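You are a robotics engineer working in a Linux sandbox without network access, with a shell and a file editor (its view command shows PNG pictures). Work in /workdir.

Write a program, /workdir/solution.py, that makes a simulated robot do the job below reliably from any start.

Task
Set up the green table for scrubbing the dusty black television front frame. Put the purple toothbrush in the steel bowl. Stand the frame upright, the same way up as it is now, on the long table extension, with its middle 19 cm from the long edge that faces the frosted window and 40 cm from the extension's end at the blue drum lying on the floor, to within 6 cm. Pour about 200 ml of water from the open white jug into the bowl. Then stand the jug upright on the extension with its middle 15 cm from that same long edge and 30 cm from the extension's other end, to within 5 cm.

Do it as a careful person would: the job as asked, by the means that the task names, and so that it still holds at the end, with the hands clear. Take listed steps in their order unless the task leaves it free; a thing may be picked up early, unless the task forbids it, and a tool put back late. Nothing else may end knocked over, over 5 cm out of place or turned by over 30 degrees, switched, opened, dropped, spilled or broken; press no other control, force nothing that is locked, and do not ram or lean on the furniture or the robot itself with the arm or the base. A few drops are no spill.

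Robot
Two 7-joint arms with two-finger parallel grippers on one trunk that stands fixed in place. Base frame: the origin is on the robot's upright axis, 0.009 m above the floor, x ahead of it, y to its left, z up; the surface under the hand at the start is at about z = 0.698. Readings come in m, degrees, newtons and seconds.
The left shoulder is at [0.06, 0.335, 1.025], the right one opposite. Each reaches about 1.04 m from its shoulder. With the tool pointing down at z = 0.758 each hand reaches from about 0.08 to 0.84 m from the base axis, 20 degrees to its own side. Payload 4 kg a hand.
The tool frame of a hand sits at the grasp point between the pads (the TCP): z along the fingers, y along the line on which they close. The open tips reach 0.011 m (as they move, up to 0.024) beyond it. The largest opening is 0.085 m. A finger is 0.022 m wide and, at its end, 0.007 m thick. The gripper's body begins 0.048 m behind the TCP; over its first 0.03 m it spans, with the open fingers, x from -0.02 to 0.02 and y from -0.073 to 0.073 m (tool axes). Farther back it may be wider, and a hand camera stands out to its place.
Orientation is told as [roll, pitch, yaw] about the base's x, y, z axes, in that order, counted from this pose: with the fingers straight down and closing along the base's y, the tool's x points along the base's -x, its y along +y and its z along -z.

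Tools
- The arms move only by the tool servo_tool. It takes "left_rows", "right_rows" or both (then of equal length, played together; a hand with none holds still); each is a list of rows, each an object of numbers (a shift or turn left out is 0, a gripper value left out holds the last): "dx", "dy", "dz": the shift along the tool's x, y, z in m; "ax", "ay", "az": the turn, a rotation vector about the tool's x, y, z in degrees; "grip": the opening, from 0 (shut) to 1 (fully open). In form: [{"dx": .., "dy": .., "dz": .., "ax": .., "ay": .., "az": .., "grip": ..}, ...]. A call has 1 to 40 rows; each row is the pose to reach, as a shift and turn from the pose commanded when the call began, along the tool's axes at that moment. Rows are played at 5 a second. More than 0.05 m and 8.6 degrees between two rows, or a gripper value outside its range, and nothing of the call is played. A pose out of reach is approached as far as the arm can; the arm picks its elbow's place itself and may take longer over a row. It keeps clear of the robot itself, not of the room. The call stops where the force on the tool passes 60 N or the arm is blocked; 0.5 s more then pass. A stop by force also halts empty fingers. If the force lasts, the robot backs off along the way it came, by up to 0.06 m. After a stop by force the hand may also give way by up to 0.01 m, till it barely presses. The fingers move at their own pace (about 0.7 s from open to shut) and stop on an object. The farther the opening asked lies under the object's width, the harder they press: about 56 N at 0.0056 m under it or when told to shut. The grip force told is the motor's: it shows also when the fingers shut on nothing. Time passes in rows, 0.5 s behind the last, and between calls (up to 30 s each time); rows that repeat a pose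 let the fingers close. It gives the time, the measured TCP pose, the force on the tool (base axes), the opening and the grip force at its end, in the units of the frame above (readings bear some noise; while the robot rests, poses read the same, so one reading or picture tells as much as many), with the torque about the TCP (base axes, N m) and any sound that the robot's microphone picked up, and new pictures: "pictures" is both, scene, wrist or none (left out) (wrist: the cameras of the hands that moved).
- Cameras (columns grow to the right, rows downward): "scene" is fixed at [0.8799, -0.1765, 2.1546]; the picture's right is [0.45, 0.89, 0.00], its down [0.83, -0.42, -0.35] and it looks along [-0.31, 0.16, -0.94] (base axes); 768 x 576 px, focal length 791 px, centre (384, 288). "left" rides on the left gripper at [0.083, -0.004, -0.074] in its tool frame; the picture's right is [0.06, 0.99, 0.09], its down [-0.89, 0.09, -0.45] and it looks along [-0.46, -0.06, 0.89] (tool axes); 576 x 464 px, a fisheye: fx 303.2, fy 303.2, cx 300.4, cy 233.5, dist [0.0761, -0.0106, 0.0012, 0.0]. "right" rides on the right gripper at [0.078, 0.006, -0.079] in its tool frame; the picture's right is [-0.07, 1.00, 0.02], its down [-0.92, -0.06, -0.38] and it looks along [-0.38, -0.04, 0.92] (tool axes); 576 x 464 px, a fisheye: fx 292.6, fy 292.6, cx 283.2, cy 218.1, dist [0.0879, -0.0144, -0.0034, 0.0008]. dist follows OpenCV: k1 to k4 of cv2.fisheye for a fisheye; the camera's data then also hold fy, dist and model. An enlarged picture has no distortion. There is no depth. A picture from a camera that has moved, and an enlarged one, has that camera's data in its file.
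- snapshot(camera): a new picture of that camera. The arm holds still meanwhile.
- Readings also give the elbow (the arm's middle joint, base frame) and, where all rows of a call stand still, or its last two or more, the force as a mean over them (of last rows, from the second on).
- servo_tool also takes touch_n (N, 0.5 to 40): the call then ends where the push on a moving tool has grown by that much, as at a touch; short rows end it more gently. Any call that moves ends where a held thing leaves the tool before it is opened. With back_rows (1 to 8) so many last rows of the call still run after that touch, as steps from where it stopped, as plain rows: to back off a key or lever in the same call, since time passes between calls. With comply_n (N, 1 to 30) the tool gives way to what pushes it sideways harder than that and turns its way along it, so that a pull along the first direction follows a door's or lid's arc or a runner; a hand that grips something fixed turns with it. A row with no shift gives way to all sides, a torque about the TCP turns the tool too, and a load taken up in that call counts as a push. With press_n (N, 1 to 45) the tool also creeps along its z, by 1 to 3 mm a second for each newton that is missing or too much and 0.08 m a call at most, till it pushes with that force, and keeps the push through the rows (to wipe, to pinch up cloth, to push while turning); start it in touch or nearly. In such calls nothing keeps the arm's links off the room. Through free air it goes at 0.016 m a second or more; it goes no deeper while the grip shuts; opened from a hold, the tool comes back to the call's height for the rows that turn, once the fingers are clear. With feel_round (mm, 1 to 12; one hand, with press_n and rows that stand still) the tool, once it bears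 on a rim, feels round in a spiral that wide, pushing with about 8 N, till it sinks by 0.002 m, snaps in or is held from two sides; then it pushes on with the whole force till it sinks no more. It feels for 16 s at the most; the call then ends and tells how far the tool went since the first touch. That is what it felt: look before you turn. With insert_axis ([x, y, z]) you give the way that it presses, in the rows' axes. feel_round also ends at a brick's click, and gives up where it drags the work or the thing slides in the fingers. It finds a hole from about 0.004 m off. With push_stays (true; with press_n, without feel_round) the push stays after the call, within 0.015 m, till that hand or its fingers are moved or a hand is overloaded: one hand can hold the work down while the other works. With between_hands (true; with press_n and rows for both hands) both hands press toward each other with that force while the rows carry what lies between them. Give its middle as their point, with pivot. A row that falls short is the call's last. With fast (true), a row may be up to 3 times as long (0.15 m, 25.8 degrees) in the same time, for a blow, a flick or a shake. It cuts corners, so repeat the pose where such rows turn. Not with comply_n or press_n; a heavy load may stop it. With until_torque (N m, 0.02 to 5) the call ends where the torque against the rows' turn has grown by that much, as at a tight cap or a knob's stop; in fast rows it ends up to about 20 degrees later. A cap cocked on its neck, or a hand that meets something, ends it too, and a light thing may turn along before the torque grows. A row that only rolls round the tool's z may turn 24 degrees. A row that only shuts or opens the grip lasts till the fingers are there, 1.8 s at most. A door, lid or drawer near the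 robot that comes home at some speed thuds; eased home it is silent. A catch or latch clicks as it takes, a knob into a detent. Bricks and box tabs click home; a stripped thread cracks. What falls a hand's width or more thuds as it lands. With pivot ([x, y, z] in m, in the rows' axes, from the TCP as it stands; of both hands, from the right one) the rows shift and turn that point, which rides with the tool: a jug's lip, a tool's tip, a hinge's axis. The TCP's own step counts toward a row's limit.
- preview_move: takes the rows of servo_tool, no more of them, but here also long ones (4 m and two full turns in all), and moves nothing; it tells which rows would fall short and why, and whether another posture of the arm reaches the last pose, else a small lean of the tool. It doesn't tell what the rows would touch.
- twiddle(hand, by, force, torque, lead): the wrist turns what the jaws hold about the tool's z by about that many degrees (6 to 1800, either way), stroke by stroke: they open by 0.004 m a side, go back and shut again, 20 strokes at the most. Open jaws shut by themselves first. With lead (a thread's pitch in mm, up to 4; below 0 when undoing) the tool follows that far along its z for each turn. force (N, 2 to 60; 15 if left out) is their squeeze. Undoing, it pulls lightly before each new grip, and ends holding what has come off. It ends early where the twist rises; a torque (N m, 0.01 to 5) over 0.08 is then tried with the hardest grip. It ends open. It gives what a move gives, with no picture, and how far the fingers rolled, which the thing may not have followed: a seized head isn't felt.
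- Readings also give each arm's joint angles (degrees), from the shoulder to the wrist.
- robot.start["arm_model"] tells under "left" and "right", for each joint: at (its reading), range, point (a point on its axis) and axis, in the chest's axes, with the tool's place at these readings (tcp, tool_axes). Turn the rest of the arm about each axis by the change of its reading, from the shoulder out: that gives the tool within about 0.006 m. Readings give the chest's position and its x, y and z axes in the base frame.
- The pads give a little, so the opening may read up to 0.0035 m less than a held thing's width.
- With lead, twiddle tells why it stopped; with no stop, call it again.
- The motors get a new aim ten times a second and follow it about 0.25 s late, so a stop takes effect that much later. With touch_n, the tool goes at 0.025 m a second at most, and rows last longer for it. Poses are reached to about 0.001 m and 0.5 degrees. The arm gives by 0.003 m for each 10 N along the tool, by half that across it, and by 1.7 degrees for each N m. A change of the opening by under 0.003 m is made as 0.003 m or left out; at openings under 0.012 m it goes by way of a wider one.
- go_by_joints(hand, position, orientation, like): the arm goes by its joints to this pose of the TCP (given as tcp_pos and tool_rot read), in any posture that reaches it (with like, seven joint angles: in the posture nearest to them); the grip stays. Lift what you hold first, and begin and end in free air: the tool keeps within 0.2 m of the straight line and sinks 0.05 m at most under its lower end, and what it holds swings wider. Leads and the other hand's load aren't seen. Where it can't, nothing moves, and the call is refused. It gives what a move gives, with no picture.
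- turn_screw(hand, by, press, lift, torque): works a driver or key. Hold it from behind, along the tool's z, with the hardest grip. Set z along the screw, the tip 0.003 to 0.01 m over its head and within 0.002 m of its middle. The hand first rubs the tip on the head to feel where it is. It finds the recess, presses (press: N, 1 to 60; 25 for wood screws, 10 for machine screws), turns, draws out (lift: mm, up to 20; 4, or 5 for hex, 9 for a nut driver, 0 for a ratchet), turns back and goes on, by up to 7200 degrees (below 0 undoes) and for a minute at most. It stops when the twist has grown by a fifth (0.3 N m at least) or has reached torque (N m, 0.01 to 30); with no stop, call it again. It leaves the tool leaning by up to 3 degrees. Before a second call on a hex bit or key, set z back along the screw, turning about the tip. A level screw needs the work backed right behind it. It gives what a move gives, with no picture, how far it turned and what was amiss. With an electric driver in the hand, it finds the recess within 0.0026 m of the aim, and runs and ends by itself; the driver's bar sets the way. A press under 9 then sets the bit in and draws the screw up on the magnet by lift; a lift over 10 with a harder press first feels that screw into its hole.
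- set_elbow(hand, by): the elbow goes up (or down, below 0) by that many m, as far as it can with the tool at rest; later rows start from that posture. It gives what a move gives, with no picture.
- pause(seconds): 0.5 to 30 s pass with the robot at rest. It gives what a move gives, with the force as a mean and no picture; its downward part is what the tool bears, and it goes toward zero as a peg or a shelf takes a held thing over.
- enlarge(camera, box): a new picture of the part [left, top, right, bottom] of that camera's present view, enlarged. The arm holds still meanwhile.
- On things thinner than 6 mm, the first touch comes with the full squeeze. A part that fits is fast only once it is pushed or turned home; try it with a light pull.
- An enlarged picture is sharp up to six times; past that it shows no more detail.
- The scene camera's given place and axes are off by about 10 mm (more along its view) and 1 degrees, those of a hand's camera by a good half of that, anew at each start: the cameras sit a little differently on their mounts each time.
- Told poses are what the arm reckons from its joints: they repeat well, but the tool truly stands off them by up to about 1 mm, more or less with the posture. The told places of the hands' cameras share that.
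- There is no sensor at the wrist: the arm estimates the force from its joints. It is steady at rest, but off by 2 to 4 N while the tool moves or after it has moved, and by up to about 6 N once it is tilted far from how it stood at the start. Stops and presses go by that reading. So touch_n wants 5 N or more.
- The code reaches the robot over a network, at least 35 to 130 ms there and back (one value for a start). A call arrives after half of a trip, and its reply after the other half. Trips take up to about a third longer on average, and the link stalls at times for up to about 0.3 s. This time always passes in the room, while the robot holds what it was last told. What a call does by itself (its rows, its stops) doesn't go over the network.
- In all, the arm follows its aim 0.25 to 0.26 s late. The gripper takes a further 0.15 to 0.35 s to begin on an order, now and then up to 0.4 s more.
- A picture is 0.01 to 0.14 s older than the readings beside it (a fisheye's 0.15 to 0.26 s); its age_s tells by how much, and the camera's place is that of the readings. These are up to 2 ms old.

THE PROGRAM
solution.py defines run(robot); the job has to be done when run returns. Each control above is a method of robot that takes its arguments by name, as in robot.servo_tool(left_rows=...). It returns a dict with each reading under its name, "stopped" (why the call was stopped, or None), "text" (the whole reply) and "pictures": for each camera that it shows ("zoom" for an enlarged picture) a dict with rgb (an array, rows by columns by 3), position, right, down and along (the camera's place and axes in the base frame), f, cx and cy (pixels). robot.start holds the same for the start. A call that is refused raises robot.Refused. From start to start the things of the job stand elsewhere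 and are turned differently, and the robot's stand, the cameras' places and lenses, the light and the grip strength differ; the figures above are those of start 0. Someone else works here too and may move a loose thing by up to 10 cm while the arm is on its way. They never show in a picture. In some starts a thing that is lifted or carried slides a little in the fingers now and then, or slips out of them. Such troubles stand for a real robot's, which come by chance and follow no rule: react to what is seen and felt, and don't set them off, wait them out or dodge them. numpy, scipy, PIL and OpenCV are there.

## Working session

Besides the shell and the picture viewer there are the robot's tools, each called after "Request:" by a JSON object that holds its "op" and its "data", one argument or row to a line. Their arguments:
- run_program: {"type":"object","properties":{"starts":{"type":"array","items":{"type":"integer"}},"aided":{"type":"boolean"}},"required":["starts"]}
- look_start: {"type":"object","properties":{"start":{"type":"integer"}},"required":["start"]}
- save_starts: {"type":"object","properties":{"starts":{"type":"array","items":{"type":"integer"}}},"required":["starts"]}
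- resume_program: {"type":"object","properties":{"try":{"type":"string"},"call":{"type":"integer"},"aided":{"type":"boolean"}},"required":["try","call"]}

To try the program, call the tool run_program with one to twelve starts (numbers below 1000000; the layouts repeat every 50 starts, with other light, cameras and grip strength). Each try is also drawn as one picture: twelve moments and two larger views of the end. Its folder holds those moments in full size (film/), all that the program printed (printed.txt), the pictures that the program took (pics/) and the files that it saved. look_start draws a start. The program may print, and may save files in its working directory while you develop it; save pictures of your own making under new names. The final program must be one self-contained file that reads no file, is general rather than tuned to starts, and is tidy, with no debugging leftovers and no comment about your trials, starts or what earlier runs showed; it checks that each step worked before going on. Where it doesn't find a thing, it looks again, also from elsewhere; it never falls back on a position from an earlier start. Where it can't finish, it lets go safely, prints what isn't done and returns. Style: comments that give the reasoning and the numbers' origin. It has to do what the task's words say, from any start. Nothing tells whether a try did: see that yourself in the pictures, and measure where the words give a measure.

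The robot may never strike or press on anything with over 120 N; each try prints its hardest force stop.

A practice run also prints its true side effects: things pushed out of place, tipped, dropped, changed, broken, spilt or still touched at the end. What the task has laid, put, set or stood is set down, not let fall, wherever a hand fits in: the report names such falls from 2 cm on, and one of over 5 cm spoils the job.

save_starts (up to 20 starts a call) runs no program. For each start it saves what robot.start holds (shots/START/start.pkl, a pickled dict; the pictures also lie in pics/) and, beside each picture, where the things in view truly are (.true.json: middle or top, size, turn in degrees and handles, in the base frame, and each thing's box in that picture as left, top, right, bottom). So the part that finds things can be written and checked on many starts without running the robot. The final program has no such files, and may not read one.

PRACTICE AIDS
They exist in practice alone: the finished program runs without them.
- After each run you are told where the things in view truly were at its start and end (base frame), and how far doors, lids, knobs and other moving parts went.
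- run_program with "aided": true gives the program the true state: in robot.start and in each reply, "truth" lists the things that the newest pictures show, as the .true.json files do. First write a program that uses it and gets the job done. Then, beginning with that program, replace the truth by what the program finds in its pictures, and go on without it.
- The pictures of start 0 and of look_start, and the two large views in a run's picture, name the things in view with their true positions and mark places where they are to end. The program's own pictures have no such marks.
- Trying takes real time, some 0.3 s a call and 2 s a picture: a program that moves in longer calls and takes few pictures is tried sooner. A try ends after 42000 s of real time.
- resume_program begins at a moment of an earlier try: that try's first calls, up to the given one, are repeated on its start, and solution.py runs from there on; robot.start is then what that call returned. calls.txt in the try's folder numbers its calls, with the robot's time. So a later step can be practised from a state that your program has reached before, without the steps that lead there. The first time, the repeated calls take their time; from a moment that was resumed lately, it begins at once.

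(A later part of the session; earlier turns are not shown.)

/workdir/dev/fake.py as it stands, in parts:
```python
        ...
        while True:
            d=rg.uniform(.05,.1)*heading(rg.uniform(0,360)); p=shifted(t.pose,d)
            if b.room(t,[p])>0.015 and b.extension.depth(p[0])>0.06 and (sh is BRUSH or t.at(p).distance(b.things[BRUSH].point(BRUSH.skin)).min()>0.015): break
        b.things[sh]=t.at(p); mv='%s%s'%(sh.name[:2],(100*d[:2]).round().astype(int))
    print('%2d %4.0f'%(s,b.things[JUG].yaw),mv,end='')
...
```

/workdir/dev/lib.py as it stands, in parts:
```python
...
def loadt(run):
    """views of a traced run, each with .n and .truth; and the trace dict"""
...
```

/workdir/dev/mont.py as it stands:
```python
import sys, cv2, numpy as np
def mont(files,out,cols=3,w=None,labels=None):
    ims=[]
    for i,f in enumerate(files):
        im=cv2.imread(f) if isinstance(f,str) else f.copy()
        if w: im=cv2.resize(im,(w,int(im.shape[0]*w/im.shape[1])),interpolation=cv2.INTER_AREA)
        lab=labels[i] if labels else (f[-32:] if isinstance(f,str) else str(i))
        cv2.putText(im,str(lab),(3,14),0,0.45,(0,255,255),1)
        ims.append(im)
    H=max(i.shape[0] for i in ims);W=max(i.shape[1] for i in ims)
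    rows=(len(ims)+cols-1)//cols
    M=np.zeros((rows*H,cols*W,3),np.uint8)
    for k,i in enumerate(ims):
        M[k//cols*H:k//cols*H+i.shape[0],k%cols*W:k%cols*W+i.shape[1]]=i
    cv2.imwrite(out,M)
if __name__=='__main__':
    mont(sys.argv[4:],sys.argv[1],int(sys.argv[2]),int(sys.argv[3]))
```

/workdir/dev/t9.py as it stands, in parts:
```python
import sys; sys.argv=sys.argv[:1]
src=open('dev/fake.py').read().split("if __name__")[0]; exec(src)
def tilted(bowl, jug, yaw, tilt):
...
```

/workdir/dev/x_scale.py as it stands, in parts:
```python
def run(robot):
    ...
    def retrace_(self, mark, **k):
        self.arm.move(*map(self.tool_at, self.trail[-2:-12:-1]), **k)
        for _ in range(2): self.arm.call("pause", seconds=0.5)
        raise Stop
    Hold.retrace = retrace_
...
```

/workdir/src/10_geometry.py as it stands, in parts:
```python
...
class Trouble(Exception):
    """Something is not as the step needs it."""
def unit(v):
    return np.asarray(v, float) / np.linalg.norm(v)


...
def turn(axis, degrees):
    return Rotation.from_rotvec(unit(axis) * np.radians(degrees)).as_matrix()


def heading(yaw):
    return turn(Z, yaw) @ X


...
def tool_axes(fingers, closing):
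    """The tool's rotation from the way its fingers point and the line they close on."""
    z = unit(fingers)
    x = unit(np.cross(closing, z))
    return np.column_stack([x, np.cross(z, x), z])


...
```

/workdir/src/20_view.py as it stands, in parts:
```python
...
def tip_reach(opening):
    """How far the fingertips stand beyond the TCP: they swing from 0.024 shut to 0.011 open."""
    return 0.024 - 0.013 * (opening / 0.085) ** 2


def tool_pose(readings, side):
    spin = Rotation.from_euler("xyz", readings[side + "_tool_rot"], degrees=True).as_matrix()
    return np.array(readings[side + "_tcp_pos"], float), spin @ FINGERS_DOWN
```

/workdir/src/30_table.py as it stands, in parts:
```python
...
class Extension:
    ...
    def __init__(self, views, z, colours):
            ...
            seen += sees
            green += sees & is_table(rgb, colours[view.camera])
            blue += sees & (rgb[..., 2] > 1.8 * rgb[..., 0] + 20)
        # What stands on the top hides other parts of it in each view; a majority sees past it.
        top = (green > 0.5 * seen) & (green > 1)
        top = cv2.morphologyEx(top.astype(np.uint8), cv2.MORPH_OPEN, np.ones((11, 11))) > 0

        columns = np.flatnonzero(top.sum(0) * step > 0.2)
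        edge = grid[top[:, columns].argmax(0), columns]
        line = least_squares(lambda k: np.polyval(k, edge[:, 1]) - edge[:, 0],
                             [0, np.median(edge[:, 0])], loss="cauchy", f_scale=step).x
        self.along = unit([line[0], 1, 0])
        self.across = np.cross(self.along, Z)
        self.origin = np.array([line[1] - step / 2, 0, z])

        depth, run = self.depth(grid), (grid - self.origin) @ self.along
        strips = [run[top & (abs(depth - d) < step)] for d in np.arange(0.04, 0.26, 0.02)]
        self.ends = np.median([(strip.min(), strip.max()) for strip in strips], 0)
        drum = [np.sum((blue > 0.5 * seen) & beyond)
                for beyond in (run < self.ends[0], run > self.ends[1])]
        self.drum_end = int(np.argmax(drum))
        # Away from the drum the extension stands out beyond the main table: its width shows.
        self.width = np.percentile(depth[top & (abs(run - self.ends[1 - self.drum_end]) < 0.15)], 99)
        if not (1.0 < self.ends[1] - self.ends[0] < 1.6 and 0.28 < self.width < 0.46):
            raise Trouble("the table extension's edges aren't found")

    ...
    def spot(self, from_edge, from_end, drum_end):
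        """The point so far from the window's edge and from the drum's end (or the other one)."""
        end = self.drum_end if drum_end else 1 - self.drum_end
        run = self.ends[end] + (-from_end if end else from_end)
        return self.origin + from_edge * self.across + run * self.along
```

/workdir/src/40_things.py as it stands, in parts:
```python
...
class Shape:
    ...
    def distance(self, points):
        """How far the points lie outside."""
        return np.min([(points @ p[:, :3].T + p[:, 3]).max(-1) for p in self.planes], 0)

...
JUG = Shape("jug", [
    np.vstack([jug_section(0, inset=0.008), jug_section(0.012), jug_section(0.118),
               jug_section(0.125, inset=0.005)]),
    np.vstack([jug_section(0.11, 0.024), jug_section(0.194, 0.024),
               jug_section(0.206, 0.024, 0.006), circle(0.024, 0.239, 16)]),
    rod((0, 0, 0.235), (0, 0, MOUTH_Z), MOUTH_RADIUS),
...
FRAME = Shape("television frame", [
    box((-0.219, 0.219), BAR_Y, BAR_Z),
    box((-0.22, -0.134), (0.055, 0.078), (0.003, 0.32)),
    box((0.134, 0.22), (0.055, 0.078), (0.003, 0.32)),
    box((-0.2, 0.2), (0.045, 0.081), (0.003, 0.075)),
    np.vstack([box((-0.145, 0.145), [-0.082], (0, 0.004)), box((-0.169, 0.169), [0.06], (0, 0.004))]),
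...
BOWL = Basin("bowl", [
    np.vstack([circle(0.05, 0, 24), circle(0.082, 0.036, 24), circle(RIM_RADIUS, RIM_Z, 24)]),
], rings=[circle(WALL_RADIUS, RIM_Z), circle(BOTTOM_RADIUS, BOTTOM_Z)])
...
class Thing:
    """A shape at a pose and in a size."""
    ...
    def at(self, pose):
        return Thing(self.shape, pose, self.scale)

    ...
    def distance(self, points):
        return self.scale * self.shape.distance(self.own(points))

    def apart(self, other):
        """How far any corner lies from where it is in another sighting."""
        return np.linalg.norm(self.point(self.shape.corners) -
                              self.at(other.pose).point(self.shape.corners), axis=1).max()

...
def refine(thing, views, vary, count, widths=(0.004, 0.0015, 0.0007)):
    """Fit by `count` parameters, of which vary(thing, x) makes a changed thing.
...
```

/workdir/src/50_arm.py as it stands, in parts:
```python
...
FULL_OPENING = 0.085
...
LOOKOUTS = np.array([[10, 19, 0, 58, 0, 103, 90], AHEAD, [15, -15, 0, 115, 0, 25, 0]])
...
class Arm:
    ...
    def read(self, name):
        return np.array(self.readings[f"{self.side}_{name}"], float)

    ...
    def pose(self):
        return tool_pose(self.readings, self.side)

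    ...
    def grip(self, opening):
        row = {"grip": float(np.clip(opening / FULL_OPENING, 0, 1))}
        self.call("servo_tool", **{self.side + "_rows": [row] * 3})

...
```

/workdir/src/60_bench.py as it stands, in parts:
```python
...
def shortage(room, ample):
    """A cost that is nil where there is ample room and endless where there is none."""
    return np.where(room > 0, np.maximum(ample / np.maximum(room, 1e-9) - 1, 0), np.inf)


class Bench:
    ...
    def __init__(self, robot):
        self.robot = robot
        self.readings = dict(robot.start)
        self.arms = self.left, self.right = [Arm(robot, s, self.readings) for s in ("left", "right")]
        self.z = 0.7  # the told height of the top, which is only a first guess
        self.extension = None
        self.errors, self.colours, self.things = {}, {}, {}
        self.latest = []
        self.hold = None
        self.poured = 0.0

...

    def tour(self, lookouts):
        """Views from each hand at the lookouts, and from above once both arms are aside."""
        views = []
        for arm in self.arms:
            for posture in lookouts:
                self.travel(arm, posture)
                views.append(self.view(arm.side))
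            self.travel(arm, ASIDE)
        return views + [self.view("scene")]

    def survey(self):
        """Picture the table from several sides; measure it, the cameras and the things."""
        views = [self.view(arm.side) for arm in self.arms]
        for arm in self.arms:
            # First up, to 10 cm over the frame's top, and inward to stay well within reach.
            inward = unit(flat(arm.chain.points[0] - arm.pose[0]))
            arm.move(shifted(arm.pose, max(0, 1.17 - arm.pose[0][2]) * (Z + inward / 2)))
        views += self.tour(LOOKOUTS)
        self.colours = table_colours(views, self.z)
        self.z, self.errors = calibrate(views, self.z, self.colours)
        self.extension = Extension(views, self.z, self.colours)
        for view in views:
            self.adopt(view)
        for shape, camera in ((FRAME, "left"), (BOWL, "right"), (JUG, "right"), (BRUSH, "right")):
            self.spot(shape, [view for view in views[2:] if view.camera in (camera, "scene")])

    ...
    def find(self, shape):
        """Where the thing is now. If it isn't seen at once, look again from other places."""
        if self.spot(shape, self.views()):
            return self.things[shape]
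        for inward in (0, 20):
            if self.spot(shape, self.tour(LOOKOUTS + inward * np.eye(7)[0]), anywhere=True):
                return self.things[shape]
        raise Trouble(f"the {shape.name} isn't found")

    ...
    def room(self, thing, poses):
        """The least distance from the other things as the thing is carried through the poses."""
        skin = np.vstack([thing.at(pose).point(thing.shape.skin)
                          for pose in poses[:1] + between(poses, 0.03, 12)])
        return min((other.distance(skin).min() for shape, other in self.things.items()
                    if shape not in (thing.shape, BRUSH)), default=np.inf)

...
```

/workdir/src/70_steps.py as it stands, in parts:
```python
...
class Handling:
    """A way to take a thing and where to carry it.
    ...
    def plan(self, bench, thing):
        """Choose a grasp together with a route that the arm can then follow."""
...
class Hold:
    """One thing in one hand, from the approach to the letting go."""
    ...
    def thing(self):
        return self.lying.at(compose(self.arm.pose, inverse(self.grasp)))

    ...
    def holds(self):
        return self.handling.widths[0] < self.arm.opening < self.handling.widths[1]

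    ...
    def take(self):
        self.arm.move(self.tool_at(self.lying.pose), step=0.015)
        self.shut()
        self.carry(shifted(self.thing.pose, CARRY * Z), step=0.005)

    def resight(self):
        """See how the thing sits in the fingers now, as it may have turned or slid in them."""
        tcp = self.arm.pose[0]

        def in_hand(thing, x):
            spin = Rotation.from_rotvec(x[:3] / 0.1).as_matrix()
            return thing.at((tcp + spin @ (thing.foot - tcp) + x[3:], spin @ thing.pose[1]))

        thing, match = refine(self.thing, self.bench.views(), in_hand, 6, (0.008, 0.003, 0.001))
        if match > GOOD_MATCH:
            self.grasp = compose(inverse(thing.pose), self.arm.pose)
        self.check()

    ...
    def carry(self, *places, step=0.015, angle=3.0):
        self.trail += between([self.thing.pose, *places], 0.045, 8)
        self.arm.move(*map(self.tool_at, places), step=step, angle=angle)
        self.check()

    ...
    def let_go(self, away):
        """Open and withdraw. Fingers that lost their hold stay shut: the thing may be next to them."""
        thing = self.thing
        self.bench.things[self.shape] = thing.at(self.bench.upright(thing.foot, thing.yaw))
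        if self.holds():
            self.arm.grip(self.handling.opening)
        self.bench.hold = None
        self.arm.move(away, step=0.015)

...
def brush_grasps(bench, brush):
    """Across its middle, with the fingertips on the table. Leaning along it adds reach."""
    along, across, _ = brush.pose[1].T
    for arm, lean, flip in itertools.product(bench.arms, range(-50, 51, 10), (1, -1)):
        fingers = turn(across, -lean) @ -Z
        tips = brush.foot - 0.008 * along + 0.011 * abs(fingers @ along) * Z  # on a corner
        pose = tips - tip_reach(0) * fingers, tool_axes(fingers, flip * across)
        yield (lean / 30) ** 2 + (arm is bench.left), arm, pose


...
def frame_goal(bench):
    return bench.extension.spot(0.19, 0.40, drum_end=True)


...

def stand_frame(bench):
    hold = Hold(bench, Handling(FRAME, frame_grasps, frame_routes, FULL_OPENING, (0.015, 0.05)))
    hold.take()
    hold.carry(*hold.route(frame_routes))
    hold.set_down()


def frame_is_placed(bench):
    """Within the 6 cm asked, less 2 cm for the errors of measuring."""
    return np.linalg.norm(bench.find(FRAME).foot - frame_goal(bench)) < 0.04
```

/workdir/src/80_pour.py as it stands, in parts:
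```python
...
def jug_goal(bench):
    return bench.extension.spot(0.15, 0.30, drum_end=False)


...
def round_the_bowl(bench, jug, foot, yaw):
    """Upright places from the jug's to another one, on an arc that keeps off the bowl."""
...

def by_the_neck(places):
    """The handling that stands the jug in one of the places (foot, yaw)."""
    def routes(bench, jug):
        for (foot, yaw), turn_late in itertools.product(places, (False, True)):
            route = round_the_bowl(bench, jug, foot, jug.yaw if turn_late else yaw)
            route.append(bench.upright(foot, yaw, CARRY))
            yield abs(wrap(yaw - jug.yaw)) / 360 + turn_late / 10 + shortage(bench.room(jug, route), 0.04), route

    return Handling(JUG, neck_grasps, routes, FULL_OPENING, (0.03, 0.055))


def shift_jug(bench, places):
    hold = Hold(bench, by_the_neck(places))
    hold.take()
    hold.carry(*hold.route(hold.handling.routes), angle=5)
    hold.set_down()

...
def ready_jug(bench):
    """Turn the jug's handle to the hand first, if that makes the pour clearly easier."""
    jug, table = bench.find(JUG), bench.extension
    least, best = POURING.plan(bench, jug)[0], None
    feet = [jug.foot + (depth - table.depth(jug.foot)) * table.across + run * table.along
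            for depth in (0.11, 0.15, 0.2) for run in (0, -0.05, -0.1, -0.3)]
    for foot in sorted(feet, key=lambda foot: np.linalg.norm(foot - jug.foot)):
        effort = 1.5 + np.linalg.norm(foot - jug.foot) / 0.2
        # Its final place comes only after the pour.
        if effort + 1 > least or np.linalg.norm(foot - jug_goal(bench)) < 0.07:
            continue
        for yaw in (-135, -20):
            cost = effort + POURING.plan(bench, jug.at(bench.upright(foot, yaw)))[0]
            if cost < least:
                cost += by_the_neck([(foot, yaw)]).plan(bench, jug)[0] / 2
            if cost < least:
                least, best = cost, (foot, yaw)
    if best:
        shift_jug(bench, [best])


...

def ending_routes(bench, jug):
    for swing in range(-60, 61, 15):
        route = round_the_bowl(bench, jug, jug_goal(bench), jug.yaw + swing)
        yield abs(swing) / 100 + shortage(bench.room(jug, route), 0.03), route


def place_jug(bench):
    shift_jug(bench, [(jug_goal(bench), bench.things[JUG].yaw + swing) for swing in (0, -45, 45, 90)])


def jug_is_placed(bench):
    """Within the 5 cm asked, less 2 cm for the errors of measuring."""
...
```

```bash
cd /workdir && grep -h "NECK\|TROUBLE" runs/018_*/log.txt | cut -c1-200; grep -B6 TROUBLE runs/018_start10/log.txt | cut -c1-150
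```

```text
 44 106.2 NECK err [4. 1. 1.] yaw -0.1 tilt 1/0 (n42) | err [-0.  3.  1.] yaw -0.2 tilt 0/0 (n44)
 66 145.0 NECK err [ 2. -0.  1.] yaw 0.9 tilt 0/0 (n64) | err [-1. -2.  1.] yaw 0.5 tilt 1/0 (n66)
 88 184.1 NECK err [ 1. -0.  1.] yaw -0.0 tilt 1/0 (n86) | err [-1.  1.  1.] yaw -0.2 tilt 1/0 (n88)
109 219.7 TROUBLE the right arm stopped: stopped in row 8 (right hand): the held thing left the tool; the commanded pose is now the measured one
132 259.1 NECK err [ 2. -1.  2.] yaw 0.3 tilt 1/0 (n130) | err [1. 3. 1.] yaw 0.3 tilt 1/0 (n132)
152 291.3 NECK err [ 2. -1.  5.] yaw 1.3 tilt 1/0 (n150) | err [ 1. -1.  5.] yaw 1.7 tilt 1/0 (n152)
 44 100.7 NECK err [-4. -0.  2.] yaw 1.3 tilt 1/1 (n42) | err [ 1. -4.  1.] yaw 1.1 tilt 0/0 (n44)
 65 134.9 NECK err [ 1. -3.  2.] yaw 0.8 tilt 0/0 (n63) | err [-2. -1.  1.] yaw 0.5 tilt 0/0 (n65)
 86 169.7 NECK err [-5. -1.  2.] yaw -0.1 tilt 1/1 (n84) | err [ 1. -3.  1.] yaw -0.5 tilt 0/0 (n86)
107 204.4 NECK err [ 2. -2.  2.] yaw 0.5 tilt 0/0 (n105) | err [-1. -1.  2.] yaw -6.7 tilt 1/0 (n107)
128 239.2 NECK err [-0. -2.  1.] yaw 0.1 tilt 0/0 (n126) | err [ 0. -1.  1.] yaw 0.2 tilt 0/0 (n128)
149 273.8 NECK err [ 6. -1.  1.] yaw 0.5 tilt 1/1 (n147) | err [-1. -4.  3.] yaw -3.3 tilt 1/0 (n149)
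 46 108.4 NECK err [ 0. -5.  1.] yaw -5.2 tilt 1/1 (n44) | err [ 4. -0.  1.] yaw -5.2 tilt 1/0 (n46)
 70 151.9 NECK err [-5. -4. -2.] yaw 0.6 tilt 1/1 (n68) | err [-2.  3.  0.] yaw 4.6 tilt 1/0 (n70)
 90 183.1 NECK err [-1. -0. -1.] yaw 0.2 tilt 0/0 (n88) | err [-1. -1. -1.] yaw -0.4 tilt 0/0 (n90)
110 215.2 NECK err [ 5.  0. -1.] yaw 0.1 tilt 1/1 (n108) | err [-0. -4.  1.] yaw -3.9 tilt 1/0 (n110)
130 246.3 NECK err [-0.  0. -1.] yaw -1.1 tilt 0/0 (n128) | err [ 0.  1. -0.] yaw -1.1 tilt 0/0 (n130)
150 278.4 NECK err [ 7. -1. -0.] yaw -0.0 tilt 2/1 (n148) | err [-1. -7. -1.] yaw 0.3 tilt 0/0 (n150)
 44  99.2 NECK err [4. 1. 1.] yaw -1.5 tilt 1/1 (n42) | err [-0.  4.  1.] yaw -1.3 tilt 0/0 (n44)
 63 127.8 NECK err [-4. -5.  1.] yaw -0.0 tilt 2/2 (n61) | err [-5.  6.  1.] yaw -0.2 tilt 1/0 (n63)
 82 157.2 NECK err [ 5. -1.  0.] yaw -0.9 tilt 1/1 (n80) | err [1. 5. 1.] yaw -0.4 tilt 0/0 (n82)
101 185.7 NECK err [-4. -5.  1.] yaw 0.2 tilt 2/2 (n99) | err [-5.  5.  0.] yaw 0.2 tilt 1/0 (n101)
120 215.0 NECK err [6. 0. 1.] yaw -1.0 tilt 1/1 (n118) | err [1. 6. 1.] yaw -0.7 tilt 0/0 (n120)
139 243.4 NECK err [-4. -4.  1.] yaw 1.1 tilt 2/1 (n137) | err [-3.  6.  1.] yaw 1.0 tilt 1/0 (n139)
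104 210.8 servo r 3 [0.3101, -0.2421, 1.0749] F [-0.1, -1.5, 0.6] w 0.0853 0.0 [124 -39  57 108  32  94  19] 
105 212.9 servo r 7 [0.3105, -0.2429, 0.9843] F [0.5, -1.2, 0.0] w 0.0853 0.2 [128 -43  66 122  39  81  16] 
106 215.1 servo r 3 [0.311, -0.2421, 0.9873] F [2.3, -3.0, 7.6] w 0.0432 87.4 [128 -43  66 121  38  82  16] 
107 216.9 servo r 6 [0.3102, -0.2427, 1.0097] F [1.6, -0.9, -11.0] w 0.0428 83.5 [126 -42  63 118  36  85  18] 
108 216.9 WAY 0.25 right [126. -42.  63. 118.  36.  85.  18.]
109 219.7 servo r 26 [0.3121, -0.2417, 1.016] F [0.4, -0.3, 0.2] w 0.0 70.8 [121 -35  65 117  32  81   2] STOP stopped in row 8 (right hand): the held
109 219.7 TROUBLE the right arm stopped: stopped in row 8 (right hand): the held thing left the tool; the commanded pose is now the measured one
```

```bash
cd /workdir && cat dev/lib.py; grep -h RESIGHT runs/01[5-7]*/log.txt | cut -c1-170 | head -40
```

```text
import glob,pickle,json,time,sys
for f in sorted(glob.glob('/workdir/src/*.py')): exec(compile(open(f).read(),f,'exec'))
sys.path.insert(0,'/workdir/dev')
from mont import mont
np.set_printoptions(suppress=True,linewidth=220,precision=4)
S9=[0,1,4,5,9,12,13,15,18,21,25,28]
def load(run):
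    p=pickle.load(open(f'/workdir/runs/{run}/pics.pkl','rb')); V={}
    for k,v in p.items():
        cam=v['cam']; o=dict(v['o'])
        if cam!='scene' and 'clock' not in o:
            v0=V[cam+'0']; mount=compose(inverse(v0.told),v0.carrier)
            tp=compose((v['position'],np.column_stack([v['right'],v['down'],v['along']])),mount)
            o={cam+'_tcp_pos':tp[0],cam+'_tool_rot':Rotation.from_matrix(tp[1]@FINGERS_DOWN).as_euler('xyz',degrees=True),cam+'_gripper_width':0.0853}
        V[k]=View(v,cam,o)
    return V
def true(s):
    th={}
    for c in ['scene','left','right']:
        for t in json.load(open(f'/workdir/shots/{s%50}/pics/000_{c}.true.json'))['things']: th[t['name'].split()[-1]]=t
    return th

def loadc(s):
    V=load(f'009_start{s}'); z,err,col=pickle.load(open('/workdir/dev/cal.pkl','rb'))[s]
    for v in V.values(): v.correct(err[v.camera]); v.hide_fingers(); v.table_colour=col[v.camera]
    return V,z,col
def extra(run,key,cam,s=0):
    V,z,col=loadc(s); err=pickle.load(open('/workdir/dev/cal.pkl','rb'))[s][1]
    v=pickle.load(open(f'/workdir/runs/{run}/pics.pkl','rb'))[key]; o={}
    if cam!='scene':
        v0=V[cam+'0']; mount=compose(inverse(v0.told),v0.carrier)
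        tp=compose((v['position'],np.column_stack([v['right'],v['down'],v['along']])),mount)
        o={cam+'_tcp_pos':tp[0],cam+'_tool_rot':Rotation.from_matrix(tp[1]@FINGERS_DOWN).as_euler('xyz',degrees=True),cam+'_gripper_width':0.0853}
    w=View(v,cam,o); w.correct(err[cam]); w.hide_fingers(); w.table_colour=col[cam]; return w
def plane(v,o,a,b,ar,br,step=0.0005,gain=1):
    A,B=np.meshgrid(np.arange(*ar,step),np.arange(br[1],br[0],-step)); P=o+A[...,None]*a+B[...,None]*b
    im=np.ascontiguousarray(np.clip(v.at(P)*gain,0,255).astype(np.uint8)[...,::-1])
    for t in np.arange(-0.4,0.4,0.02):
        for u in np.arange(-0.4,0.4,0.02):
            big=abs(t*10-round(t*10))<1e-6 and abs(u*10-round(u*10))<1e-6
            cv2.circle(im,(int(round((t-ar[0])/step)),int(round((br[1]-u)/step))),3 if big else 1,(0,0,255) if abs(t)+abs(u)>1e-6 else (255,0,0),-1)
    return im
def loadt(run):
    """views of a traced run, each with .n and .truth; and the trace dict"""
    D=pickle.load(open(f'/workdir/runs/{run}/trace.pkl','rb')); s=int(run.split('start')[1]); st=pickle.load(open(f'/workdir/shots/{s%50 if s%50<30 else 0}/start.pkl','rb'))
    ch={k:Chain(st,k) for k in('left','right')}; V=[]
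    for k in D['views']:
        p=dict(k['pic']); p['rgb']=cv2.imdecode(p['rgb'],1); o=k['o'] or st
        if k['cam']!='scene' and p.get('model')!='fisheye' or k['cam']=='scene' and p['f']>1500: continue
        v=View(p,k['cam'],o); v.correct(D['errors'][v.camera]); v.hide_fingers(); v.table_colour=D['colours'][v.camera]; v.n=k['n']; v.truth=k['truth']; v.held=k.get('held')
        for side in ch:
            c,r=ch[side].balls(np.array([o[side+'_joint angles']],float),o[side+'_gripper_width']); v.hide_balls(c[0][:10] if side==v.camera else c[0],r)
        V.append(v)
    return V,D
def overlay(v,things,crop=True,size=400):
    im=np.ascontiguousarray((v.rgb*(0.6+0.4*v.free[...,None]))[...,::-1].astype(np.uint8)); P=[v.pixels(t.point(t.outline(v,0.006)[0])) for t in things]
    c=(P[0].max(0)+P[0].min(0))/2; r=min(np.ptp(P[0],axis=0).max()*0.7,280) if crop else 300
    if not crop: c=np.array(im.shape[1::-1])/2
    k=size/2/r; im=cv2.warpAffine(im,np.array([[k,0,size/2-k*c[0]],[0,k,size/2-k*c[1]]]),(size,size),flags=cv2.INTER_CUBIC)
    for p,col in zip(P,((0,0,255),(0,200,0),(255,0,0))):
        for q in (p-c)*k+size/2: cv2.circle(im,tuple(int(x) for x in q.round()),1,col,-1)
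    return im
113 229.0 RESIGHT 0.43 was err [-0.  1. -2.] yaw 0.4 tilt 1/0 (n113) now err [-0. -0. -2.] yaw 0.9 tilt 1/0 (n113)
117 232.9 RESIGHT 0.45 was err [-0. -0. -2.] yaw 0.2 tilt 0/0 (n117) now err [ 0. -0. -2.] yaw -1.1 tilt 0/0 (n117)
121 240.4 RESIGHT 0.47 was err [-2. -1. -1.] yaw -0.0 tilt 60/59 (n121) now err [-3.  0. -2.] yaw 0.0 tilt 60/61 (n121)
172 300.5 RESIGHT 0.45 was err [ 0.  1. -2.] yaw 0.6 tilt 1/0 (n172) now err [-0.  0. -2.] yaw -0.3 tilt 1/1 (n172)
108 220.1 RESIGHT 0.44 was err [-0. -0.  2.] yaw -0.4 tilt 1/0 (n108) now err [ 2. -0.  6.] yaw -0.2 tilt 1/0 (n108)
112 224.2 RESIGHT 0.53 was err [ 2. -1.  7.] yaw -0.0 tilt 0/0 (n112) now err [-0. -0.  2.] yaw -0.3 tilt 0/0 (n112)
116 231.6 RESIGHT 0.44 was err [1. 1. 0.] yaw -0.4 tilt 60/59 (n116) now err [0. 1. 3.] yaw -0.2 tilt 60/61 (n116)
157 281.7 RESIGHT 0.49 was err [-5. -2. -2.] yaw 5.1 tilt 8/1 (n157) now err [1. 0. 1.] yaw 1.3 tilt 8/8 (n157)
109 222.0 RESIGHT 0.47 was err [-0.  0.  1.] yaw -0.3 tilt 0/0 (n109) now err [ 1. -0.  1.] yaw -0.1 tilt 0/0 (n109)
113 226.5 RESIGHT 0.49 was err [ 0. -0. -0.] yaw -0.0 tilt 1/0 (n113) now err [2. 2. 2.] yaw -0.5 tilt 1/1 (n113)
117 233.6 RESIGHT 0.47 was err [8. 5. 1.] yaw 0.6 tilt 59/60 (n117) now err [ 1.  1. -1.] yaw -0.0 tilt 59/58 (n117)
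166 291.6 RESIGHT 0.52 was err [0. 0. 1.] yaw 0.0 tilt 1/0 (n166) now err [1. 1. 2.] yaw -0.2 tilt 1/0 (n166)
112 218.5 RESIGHT 0.52 was err [0. 0. 2.] yaw -1.0 tilt 1/0 (n112) now err [-1.  2.  0.] yaw -0.9 tilt 1/1 (n112)
116 222.9 RESIGHT 0.49 was err [-0.  2.  0.] yaw -1.0 tilt 0/0 (n116) now err [-1. -1. -0.] yaw -0.2 tilt 0/2 (n116)
120 230.5 RESIGHT 0.43 was err [-1. -2.  1.] yaw -0.1 tilt 61/60 (n120) now err [-1.  0.  3.] yaw -0.7 tilt 61/62 (n120)
153 273.9 RESIGHT 0.47 was err [-4. -1.  1.] yaw -1.0 tilt 1/1 (n153) now err [-1. -1.  0.] yaw 0.5 tilt 1/2 (n153)
 61 127.5 RESIGHT 0.54 was err [-1.  1. -1.] yaw 0.4 tilt 0/0 (n61) now err [-0.  1. -0.] yaw 0.9 tilt 0/0 (n61)
 65 132.9 RESIGHT 0.51 was err [ 1.  1. -1.] yaw 0.8 tilt 1/0 (n65) now err [-0.  1. -0.] yaw -0.2 tilt 1/1 (n65)
 69 140.2 RESIGHT 0.44 was err [0. 2. 0.] yaw 0.0 tilt 60/60 (n69) now err [-1.  2.  2.] yaw 0.3 tilt 60/60 (n69)
109 189.4 RESIGHT 0.48 was err [-3.  0. -0.] yaw -1.2 tilt 1/0 (n109) now err [-0.  2. -1.] yaw -0.2 tilt 1/1 (n109)
 61 124.0 RESIGHT 0.51 was err [-0.  0.  1.] yaw -0.4 tilt 1/0 (n61) now err [-1. -0.  1.] yaw -0.5 tilt 1/1 (n61)
 65 130.2 RESIGHT 0.48 was err [-1.  0.  1.] yaw -1.0 tilt 0/0 (n65) now err [-1. -2.  1.] yaw -0.6 tilt 0/2 (n65)
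 69 137.4 RESIGHT 0.40 was err [-0. -1.  2.] yaw -0.3 tilt 60/60 (n69) now err [0. 2. 2.] yaw -1.1 tilt 60/62 (n69)
115 194.2 RESIGHT 0.44 was err [-2.  3.  8.] yaw -3.1 tilt 3/1 (n115) now err [1. 3. 7.] yaw 0.1 tilt 3/3 (n115)
 60 127.7 RESIGHT 0.55 was err [-1. -2.  3.] yaw 0.1 tilt 0/0 (n60) now err [1. 1. 3.] yaw -0.1 tilt 0/1 (n60)
 64 134.0 RESIGHT 0.49 was err [ 2. -0.  3.] yaw -0.0 tilt 1/1 (n64) now err [3. 2. 3.] yaw -0.4 tilt 1/2 (n64)
 68 141.2 RESIGHT 0.43 was err [ 4.  0. -1.] yaw -0.1 tilt 61/60 (n68) now err [ 2. -2.  3.] yaw 1.0 tilt 61/61 (n68)
113 194.1 RESIGHT 0.51 was err [-2. -2.  2.] yaw 0.9 tilt 1/1 (n113) now err [1. 1. 3.] yaw -0.1 tilt 1/2 (n113)
 84 185.6 RESIGHT 0.58 was err [-3.  8. -1.] yaw 0.0 tilt 2/0 (n84) now err [ 2. -0. -3.] yaw 0.0 tilt 2/3 (n84)
 98 206.9 RESIGHT 0.47 was err [-4. 11. 14.] yaw 3.5 tilt 7/1 (n98) now err [ 2.  1. -1.] yaw 1.8 tilt 7/7 (n98)
102 211.7 RESIGHT 0.51 was err [ 3.  0. -2.] yaw 1.2 tilt 1/1 (n102) now err [2. 1. 1.] yaw 0.3 tilt 1/1 (n102)
106 219.3 RESIGHT 0.46 was err [-0. -0. -1.] yaw -4.4 tilt 58/59 (n106) now err [1. 1. 2.] yaw -3.6 tilt 58/57 (n106)
 64 143.4 RESIGHT 0.61 was err [ 5.  5. -3.] yaw 0.0 tilt 0/0 (n64) now err [-2. -0. -4.] yaw 0.0 tilt 0/2 (n64)
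 78 164.3 RESIGHT 0.50 was err [-2.  1. -1.] yaw 0.1 tilt 1/1 (n78) now err [-1.  1. -1.] yaw 0.4 tilt 1/0 (n78)
 82 168.7 RESIGHT 0.46 was err [-1.  1. -1.] yaw 1.3 tilt 0/0 (n82) now err [-1.  1.  2.] yaw 0.1 tilt 0/0 (n82)
 86 176.2 RESIGHT 0.44 was err [2. 2. 1.] yaw -0.4 tilt 60/60 (n86) now err [-1.  2.  4.] yaw -0.8 tilt 60/59 (n86)
 75 151.8 RESIGHT 0.56 was err [ 2.  9. -0.] yaw 0.0 tilt 1/0 (n75) now err [-1. -1. -4.] yaw 0.0 tilt 1/1 (n75)
 89 171.1 RESIGHT 0.49 was err [-1.  0.  1.] yaw 0.4 tilt 1/1 (n89) now err [0. 1. 1.] yaw 0.3 tilt 1/1 (n89)
 93 175.7 RESIGHT 0.52 was err [1. 4. 7.] yaw -0.1 tilt 4/0 (n93) now err [ 0. -0.  1.] yaw -0.2 tilt 4/4 (n93)
 97 183.3 RESIGHT 0.46 was err [ 0.  1. -0.] yaw -0.1 tilt 59/59 (n97) now err [-1.  1.  0.] yaw -0.8 tilt 59/61 (n97)
```

```bash
cd /workdir && cat > dev/t20.py <<'EOF'
exec(open('dev/lib.py').read())
for run in ('015_start0','015_start7'):
    V,D=loadt(run)
    ns=[int(l.split()[0]) for l in open(f'runs/{run}/log.txt') if 'RESIGHT' in l]
    for n in ns[1:3]:
        views=[v for v in V if n-3<v.n<=n]; _,pose,sc=views[-1].held; t=Thing(JUG,pose,sc)
        tcp,R=tool_pose(views[-1].readings,'right')
        def in_hand(thing,x):
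            spin=Rotation.from_rotvec(x[:3]/0.1).as_matrix()
            return thing.at((tcp+spin@(thing.foot-tcp)+x[3:],spin@thing.pose[1]))
        t,m=refine(t,views,in_hand,6,(0.008,0.003,0.001)); out=[]; t0=time.time()
        for d,a in ((.01,0),(.02,0),(.03,0),(0,10),(0,-10),(.02,10),(.02,-10),(0,20),(0,-20)):
            p=in_hand(t,np.r_[R[:,1]*np.radians(a)*.1,d*t.pose[1][:,2]]); o=''
            for w in ((0.008,0.003,0.001),(0.016,0.008,0.003,0.001)):
                q,mq=refine(p,views,in_hand,6,w); o+=' %.0f/%.2f'%(1000*q.apart(t),mq)
            out.append(o)
        print(run,n,'%.2f'%m,' |'.join(out),'%.1fs'%((time.time()-t0)/18))
EOF
python3 dev/t20.py
```

```text
015_start0 117 0.45  2/0.44 0/0.45 | 0/0.45 0/0.45 | 1/0.45 0/0.45 | 1/0.45 0/0.46 | 1/0.45 0/0.45 | 0/0.45 0/0.45 | 0/0.45 0/0.45 | 0/0.45 88/0.15 | 11/0.38 0/0.45 0.1s
015_start0 121 0.47  0/0.46 0/0.47 | 0/0.47 23/0.35 | 17/0.34 39/0.37 | 0/0.46 0/0.47 | 0/0.47 18/0.34 | 17/0.34 0/0.47 | 27/0.34 21/0.35 | 0/0.47 30/0.30 | 22/0.35 68/0.20 0.1s
015_start7 116 0.49  18/0.35 18/0.35 | 18/0.34 19/0.35 | 18/0.35 18/0.34 | 26/0.31 1/0.48 | 1/0.48 0/0.49 | 25/0.27 18/0.35 | 0/0.49 18/0.35 | 46/0.26 18/0.34 | 0/0.49 0/0.49 0.1s
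015_start7 120 0.43  1/0.42 1/0.41 | 25/0.27 0/0.42 | 24/0.28 24/0.31 | 1/0.42 0/0.43 | 1/0.42 55/0.20 | 24/0.31 13/0.32 | 23/0.27 23/0.27 | 1/0.42 15/0.38 | 66/0.15 96/0.16 0.1s
```

```bash
cd /workdir && python3 - <<'EOF'
p='src/70_steps.py'; s=open(p).read()
s=s.replace('''        """See how the thing sits in the fingers now, as it may have turned or slid in them."""
        tcp = self.arm.pose[0]
''','''        """See how the thing sits in the fingers now. It may have tipped about the line they
        close on, or slid toward its foot, so the fit begins from such poses too. Where glare
        leaves no outline, the fingers' opening has to do."""
        tcp, closing, down = self.arm.pose[0], self.arm.pose[1][:, 1], -self.thing.pose[1][:, 2]
''')
s=s.replace('''        thing, match = refine(self.thing, self.bench.views(), in_hand, 6, (0.008, 0.003, 0.001))
''','''        guesses = [in_hand(self.thing, np.r_[0.1 * np.radians(tip) * closing, slide * down])
                   for tip in (0, -10, 10) for slide in (0, 0.012, 0.024)]
        thing, match = max((refine(guess, self.bench.views(), in_hand, 6, (0.008, 0.003, 0.001))
                            for guess in guesses), key=lambda fit: fit[1])
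''')
s=s.replace('''    """Across its middle, with the fingertips on the table. Leaning along it adds reach."""
    along, across, _ = brush.pose[1].T
    for arm, lean, flip in itertools.product(bench.arms, range(-50, 51, 10), (1, -1)):
        fingers = turn(across, -lean) @ -Z
        tips = brush.foot - 0.008 * along + 0.011 * abs(fingers @ along) * Z  # on a corner
        pose = tips - tip_reach(0) * fingers, tool_axes(fingers, flip * across)
        yield (lean / 30) ** 2 + (arm is bench.left), arm, pose
''','''    """Across its middle, or nearer its head where the bowl is in the way, with the fingertips
    on the table. Leaning along it adds reach."""
    along, across, _ = brush.pose[1].T
    for arm, lean, flip, off in itertools.product(bench.arms, range(-50, 51, 10), (1, -1), (-0.008, 0.025)):
        fingers = turn(across, -lean) @ -Z
        tips = brush.foot + off * along + 0.011 * abs(fingers @ along) * Z  # on a corner
        pose = tips - tip_reach(0) * fingers, tool_axes(fingers, flip * across)
        yield (lean / 30) ** 2 + (arm is bench.left) + 2 * (off > 0), arm, pose
''')
s=s.replace('''def stand_frame(bench):
    hold = Hold(bench, Handling(FRAME, frame_grasps, frame_routes, FULL_OPENING, (0.015, 0.05)))
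''','''def stand_frame(bench):
    handling = Handling(FRAME, frame_grasps, frame_routes, FULL_OPENING, (0.015, 0.05))
    jug, table = bench.find(JUG), bench.extension
    # A cost of 6 means that the frame would pass within about a centimetre of something.
    if handling.plan(bench, bench.things[FRAME])[0] > 6 and jug.distance(frame_goal(bench)) < 0.28:
        aside = table.spot(0.13, 0.45, drum_end=False)
        shift_jug(bench, [(aside, jug.yaw + swing) for swing in (0, -45, 45, 90)])
    hold = Hold(bench, handling)
''')
open(p,'w').write(s)
p='src/80_pour.py'; s=open(p).read()
s=s.replace('''def ending_routes(bench, jug):
    for swing in range(-60, 61, 15):
        route = round_the_bowl(bench, jug, jug_goal(bench), jug.yaw + swing)
        yield abs(swing) / 100 + shortage(bench.room(jug, route), 0.03), route


def place_jug(bench):
    shift_jug(bench, [(jug_goal(bench), bench.things[JUG].yaw + swing) for swing in (0, -45, 45, 90)])
''','''def ending_routes(bench, jug):
    """To its place, or 2 cm beside that if the bowl has come too near it."""
    away = unit(jug_goal(bench) - bench.things[BOWL].foot)
    for swing, dodge in itertools.product(range(-90, 91, 15), (0, 0.02)):
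        route = round_the_bowl(bench, jug, jug_goal(bench) + dodge * away, jug.yaw + swing)
        yield abs(swing) / 100 + dodge / 0.02 + shortage(bench.room(jug, route), 0.03), route


def place_jug(bench):
    shift_jug(bench, ending_routes)
''')
s=s.replace('''def by_the_neck(places):
    """The handling that stands the jug in one of the places (foot, yaw)."""
    def routes(bench, jug):''','''def routes_to(places):
    """The routes that stand the jug in one of the places (foot, yaw)."""
    def routes(bench, jug):''')
s=s.replace('''    return Handling(JUG, neck_grasps, routes, FULL_OPENING, (0.03, 0.055))


def shift_jug(bench, places):
    hold = Hold(bench, by_the_neck(places))
    hold.take()
    hold.carry(*hold.route(hold.handling.routes), angle=5)
''','''    return routes


def by_the_neck(routes):
    return Handling(JUG, neck_grasps, routes, FULL_OPENING, (0.03, 0.055))


def shift_jug(bench, routes):
    hold = Hold(bench, by_the_neck(routes))
    hold.take()
    hold.carry(*hold.route(routes), angle=5)
''')
s=s.replace("by_the_neck([(foot, yaw)]).plan","by_the_neck(routes_to([(foot, yaw)])).plan").replace("shift_jug(bench, [best])","shift_jug(bench, routes_to([best]))")
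open(p,'w').write(s)
p='src/70_steps.py'; s=open(p).read()
s=s.replace("shift_jug(bench, [(aside, jug.yaw + swing) for swing in (0, -45, 45, 90)])","shift_jug(bench, routes_to([(aside, jug.yaw + swing) for swing in (0, -45, 45, 90)]))")
open(p,'w').write(s)
p='dev/fake.py'; s=open(p).read()
s=s.replace('''d=rg.uniform(.05,.1)*heading(rg.uniform(0,360)); p''','''d=rg.uniform(.05,.1)*heading(rg.uniform(0,360))
            if s>=200: sh=(JUG,BOWL,BOWL)[s//100-2]; t=b.things[sh]; d=rg.uniform(.06,.1)*heading(rg.normal((80,-130,60)[s//100-2],25))
            p''')
open(p,'w').write(s)
EOF
export OMP_NUM_THREADS=1 OPENBLAS_NUM_THREADS=1; (echo 77 71 53; seq 200 209; seq 310 319; seq 420 425) | xargs -P 2 -n 1 timeout 200 python3 dev/fake.py 2>&1 | cut -c1-260
```

```text
71    3 to[ 1 -8] | br r c3.0/3.4 m17 g27 | fr l c0.5/0.5 m24 g108 | ne r c0.7/0.7 m23 g109 | ha r c0.3/0.3 m19 g109 yaws [-155. -180.] min 18 n74 8s
77  -61 bo[0 8] | br r c4.0/14.0 m15 g3 | fr l c0.8/0.8 m21 g80 | ne r c0.2/0.2 m19 g192 | ha r c0.2/0.2 m23 g122 yaws [-155. -180.] min 19 n75 14s
53  -63 te[-4  8] | br r c3.8/4.5 m18 g20 | fr l c0.2/0.3 m18 g93 | ne r c0.2/0.2 m25 g128 | ha r c0.3/0.3 m22 g64 yaws [-155. -190.] min 17 n74 10s
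200  -47 ju[-2  6] | br r c0.4/0.4 m22 g40 | fr l c0.6/0.6 m19 g68 | ne r c0.3/0.3 m22 g159 | ha r c0.1/0.1 m18 g108 yaws [-155. -170.] min 18 n73 5s
201    5 ju[-5  7] | br r c0.4/0.7 m15 g41 | fr l c0.6/0.6 m18 g74 | ne r c0.4/0.4 m18 g174 | ha r c0.1/0.1 m19 g122 yaws [-155. -170.] min 18 n74 5s
202  -92 ju[5 7] | br r c0.4/0.4 m20 g41 | fr l c0.9/0.9 m19 g39 | ne r c0.1/0.1 m18 g175 | ha r c0.2/0.2 m19 g105 yaws [-155. -180.] min 19 n76 4s
204 -108 ju[1 7] | br r c0.4/0.4 m23 g41 | fr l c0.5/0.5 m20 g34 | ne r c0.1/0.1 m27 g117 | ha r c0.2/0.5 m15 g125 yaws [-155. -180.] min 20 n75 5s
203  -63 ju[4 6] | br r c3.8/4.5 m18 g20 | fr l c0.2/0.3 m17 g88 | ne r c0.2/0.2 m20 g88 | ha r c0.3/0.3 m24 g64 yaws [-155. -190.] min 17 n74 10s
205  160 ju[0 7] | br r c0.4/0.6 m16 g41 | fr l c0.3/0.4 m17 g41 | ne r c0.5/0.5 m20 g91 | ha r c0.3/0.5 m17 g115 yaws [-155. -190.] min 16 n71 5s
207  -93 ju[5 7] | br r c1.0/1.0 m25 g35 | fr l c0.6/0.6 m23 g99 | ne r c0.1/0.1 m22 g154 | ha r c0.2/0.2 m19 g119 yaws [-155. -180.] min 18 n73 4s
206  -90 ju[2 7] | br r c0.4/0.4 m21 g42 | fr l c0.5/0.5 m20 g41 | ne r c0.1/0.1 m23 g123 | ha r c0.2/0.5 m15 g122 yaws [-155. -180.] min 14 n76 5s
208  -22 ju[3 7] | br r c1.0/1.0 m25 g35 | fr l c0.3/0.3 m19 g67 | ne r c0.3/0.3 m19 g108 | ha r c0.2/0.2 m19 g122 yaws [-155. -180.] min 19 n73 4s
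209   87 ju[1 6] | br r c0.4/0.7 m15 g40 | fr l c0.5/0.5 m23 g84 | ne r c1.0/1.0 m18 g127 | ha r c0.5/0.5 m21 g102 yaws [-155. -180.] min 17 n72 5s
310  -74 bo[-6 -7] | br r c0.4/0.4 m22 g41 | fr l c0.6/0.7 m16 g56 !! pour_water there is no clear way to take the jug min 16 n46 5s
311   78 bo[-6 -6] | br r c1.0/1.0 m20 g40 | fr l c0.6/0.6 m18 g90 | ne r c6.9/6.9 m19 g149 | ha r c7.9/9.0 m10 g72 yaws [-65. -30.] min 10 n82 8s
312   -2 bo[ 1 -8] | br r c0.4/0.6 m16 g42 | fr l c0.5/0.5 m21 g66 | ne r c0.4/0.4 m19 g149 | ha r c0.2/0.2 m24 g116 yaws [-155. -180.] min 16 n74 5s
313 -173 bo[-5 -7] | br r c0.4/0.4 m19 g42 | fr l c0.3/0.5 m16 g56 | ne r c1.1/1.1 m22 g147 | ha r c0.2/2.9 m7 g63 yaws [-155. -180.] min 15 n77 11s
314  172 bo[-5 -6] | br r c0.1/0.1 m18 g38 | fr l c0.5/0.5 m21 g35 | ne r c1.4/1.4 m20 g138 | ha r c0.1/2.5 m7 g68 yaws [-155. -170.] min 14 n77 11s
316 -174 bo[-1 -8] | br r c0.4/0.4 m21 g40 | fr l c0.2/0.2 m18 g67 | ne r c0.1/0.1 m20 g103 | ha r c0.3/0.9 m13 g97 yaws [-155. -190.] min 18 n72 5s
315   -5 bo[ 0 -9] | br r c0.1/0.2 m18 g34 | fr l c0.5/0.5 m23 g48 | ne r c0.4/0.4 m19 g108 | ha r c0.1/0.7 m13 g69 yaws [-155. -170.] min 20 n74 6s
318  179 bo[-1 -6] | br r c1.0/1.0 m20 g42 | fr l c0.5/0.5 m22 g103 | ne r c0.1/0.1 m24 g122 | ha r c0.3/0.3 m26 g116 yaws [-155. -190.] min 20 n78 5s
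317  -49 bo[-5 -8] | br r c0.1/0.4 m15 g37 | fr l c0.5/0.5 m21 g42 | ha r c3.9/3.9 m20 g81 yaws [-65. -15.] min 15 n71 5s
319  -88 bo[-4 -8] | br r c1.0/1.0 m23 g41 | fr l c0.5/0.5 m22 g73 | ne r c1.4/1.4 m18 g128 | ha r c0.8/0.8 m20 g86 yaws [-155. -170.] min 18 n78 6s
420  176 bo[3 7] | br r c3.4/4.8 m15 g17 | fr l c0.8/0.8 m24 g41 | ne r c0.1/0.1 m20 g177 | ha r c0.2/0.2 m19 g91 yaws [-155. -180.] min 15 n74 13s
422  -93 bo[4 6] | br r c0.4/1.7 m15 g17 | fr l c0.8/0.8 m25 g37 | ne r c0.1/0.1 m21 g143 | ha r c0.2/1.3 m10 g122 yaws [-155. -180.] min 10 n76 10s
421    3 bo[6 7] !! put_brush_in_bowl there is no clear way to take the toothbrush | fr l c0.6/0.6 m20 g96 | ha r c3.0/4.8 m8 g72 yaws [-65. -60.] min 5 n45 20s
423  -93 bo[2 8] | br r c0.8/1.1 m15 g33 | fr l c0.8/0.9 m17 g72 | ne r c0.1/0.1 m22 g153 | ha r c0.1/0.5 m14 g119 yaws [-155. -170.] min 14 n77 5s
424  -82 bo[5 8] !! put_brush_in_bowl there is no clear way to take the toothbrush | fr l c0.8/0.8 m20 g62 | ne r c0.1/0.1 m20 g195 | ha r c0.2/0.3 m18 g125 yaws [-155. -180.] min 17 n60 14s
425  178 bo[7 5] !! put_brush_in_bowl there is no clear way to take the toothbrush | fr l c0.6/0.6 m19 g106 | ne r c0.1/0.1 m23 g206 | ha r c0.5/0.5 m17 g84 yaws [-155. -200.] min 6 n56 15s
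```

```bash
cd /workdir && python3 - <<'EOF'
p='src/70_steps.py'; s=open(p).read()
a=s.index("    handling = Handling(FRAME"); b=s.index("    hold.take()\n    hold.carry(*hold.route(frame_routes))")
s=s[:a]+"    hold = Hold(bench, Handling(FRAME, frame_grasps, frame_routes, FULL_OPENING, (0.015, 0.05)))\n"+s[b:]
s=s.replace('''        """Open and withdraw. Fingers that lost their hold stay shut: the thing may be next to them."""''',
'''        """Open and withdraw. Fingers that lost the frame stay shut: they would open onto its bar."""''')
s=s.replace('''        if self.holds():
            self.arm.grip(self.handling.opening)''','''        if self.holds() or self.shape is not FRAME:
            self.arm.grip(self.handling.opening)''')
open(p,'w').write(s)
p='src/30_table.py'; s=open(p).read()
s=s.replace('''        edge = grid[top''','''        if len(columns) * step < 0.5:
            raise Trouble("too little of the table extension is seen")
        edge = grid[top''')
s=s.replace("for strip in strips], 0)","for strip in strips if strip.size], 0)")
open(p,'w').write(s)
p='src/60_bench.py'; s=open(p).read()
s=s.replace('''    def tour(self, lookouts):
        """Views from each hand at the lookouts, and from above once both arms are aside."""
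        views = []
        for arm in self.arms:
            for posture in lookouts:
''','''    def tour(self):
        """Views from each hand at the lookouts, and from above once both arms are aside.
        Each tour has the shoulders turned otherwise than the one before."""
        views, shoulder_turn = [], next(self.shoulder_turns)
        for arm in self.arms:
            for posture in LOOKOUTS + shoulder_turn * np.eye(7)[0]:
''')
s=s.replace("self.tour(LOOKOUTS)\n","self.tour()\n")
s=s.replace('''        for inward in (0, 20):
            if self.spot(shape, self.tour(LOOKOUTS + inward * np.eye(7)[0]), anywhere=True):''','''        for _ in range(2):
            if self.spot(shape, self.tour(), anywhere=True):''')
s=s.replace('''        self.latest = []
        self.hold''','''        self.latest = []
        self.shoulder_turns = itertools.cycle((0, 20, -10, 10))
        self.hold''')
open(p,'w').write(s)
EOF
cat > dev/x_dry.py <<'EOF'


def measure_out(bench, hold, yaws):
    bench.poured = 200
EOF
./b dev/x_dry.py
```

```text
1662 solution.py
```

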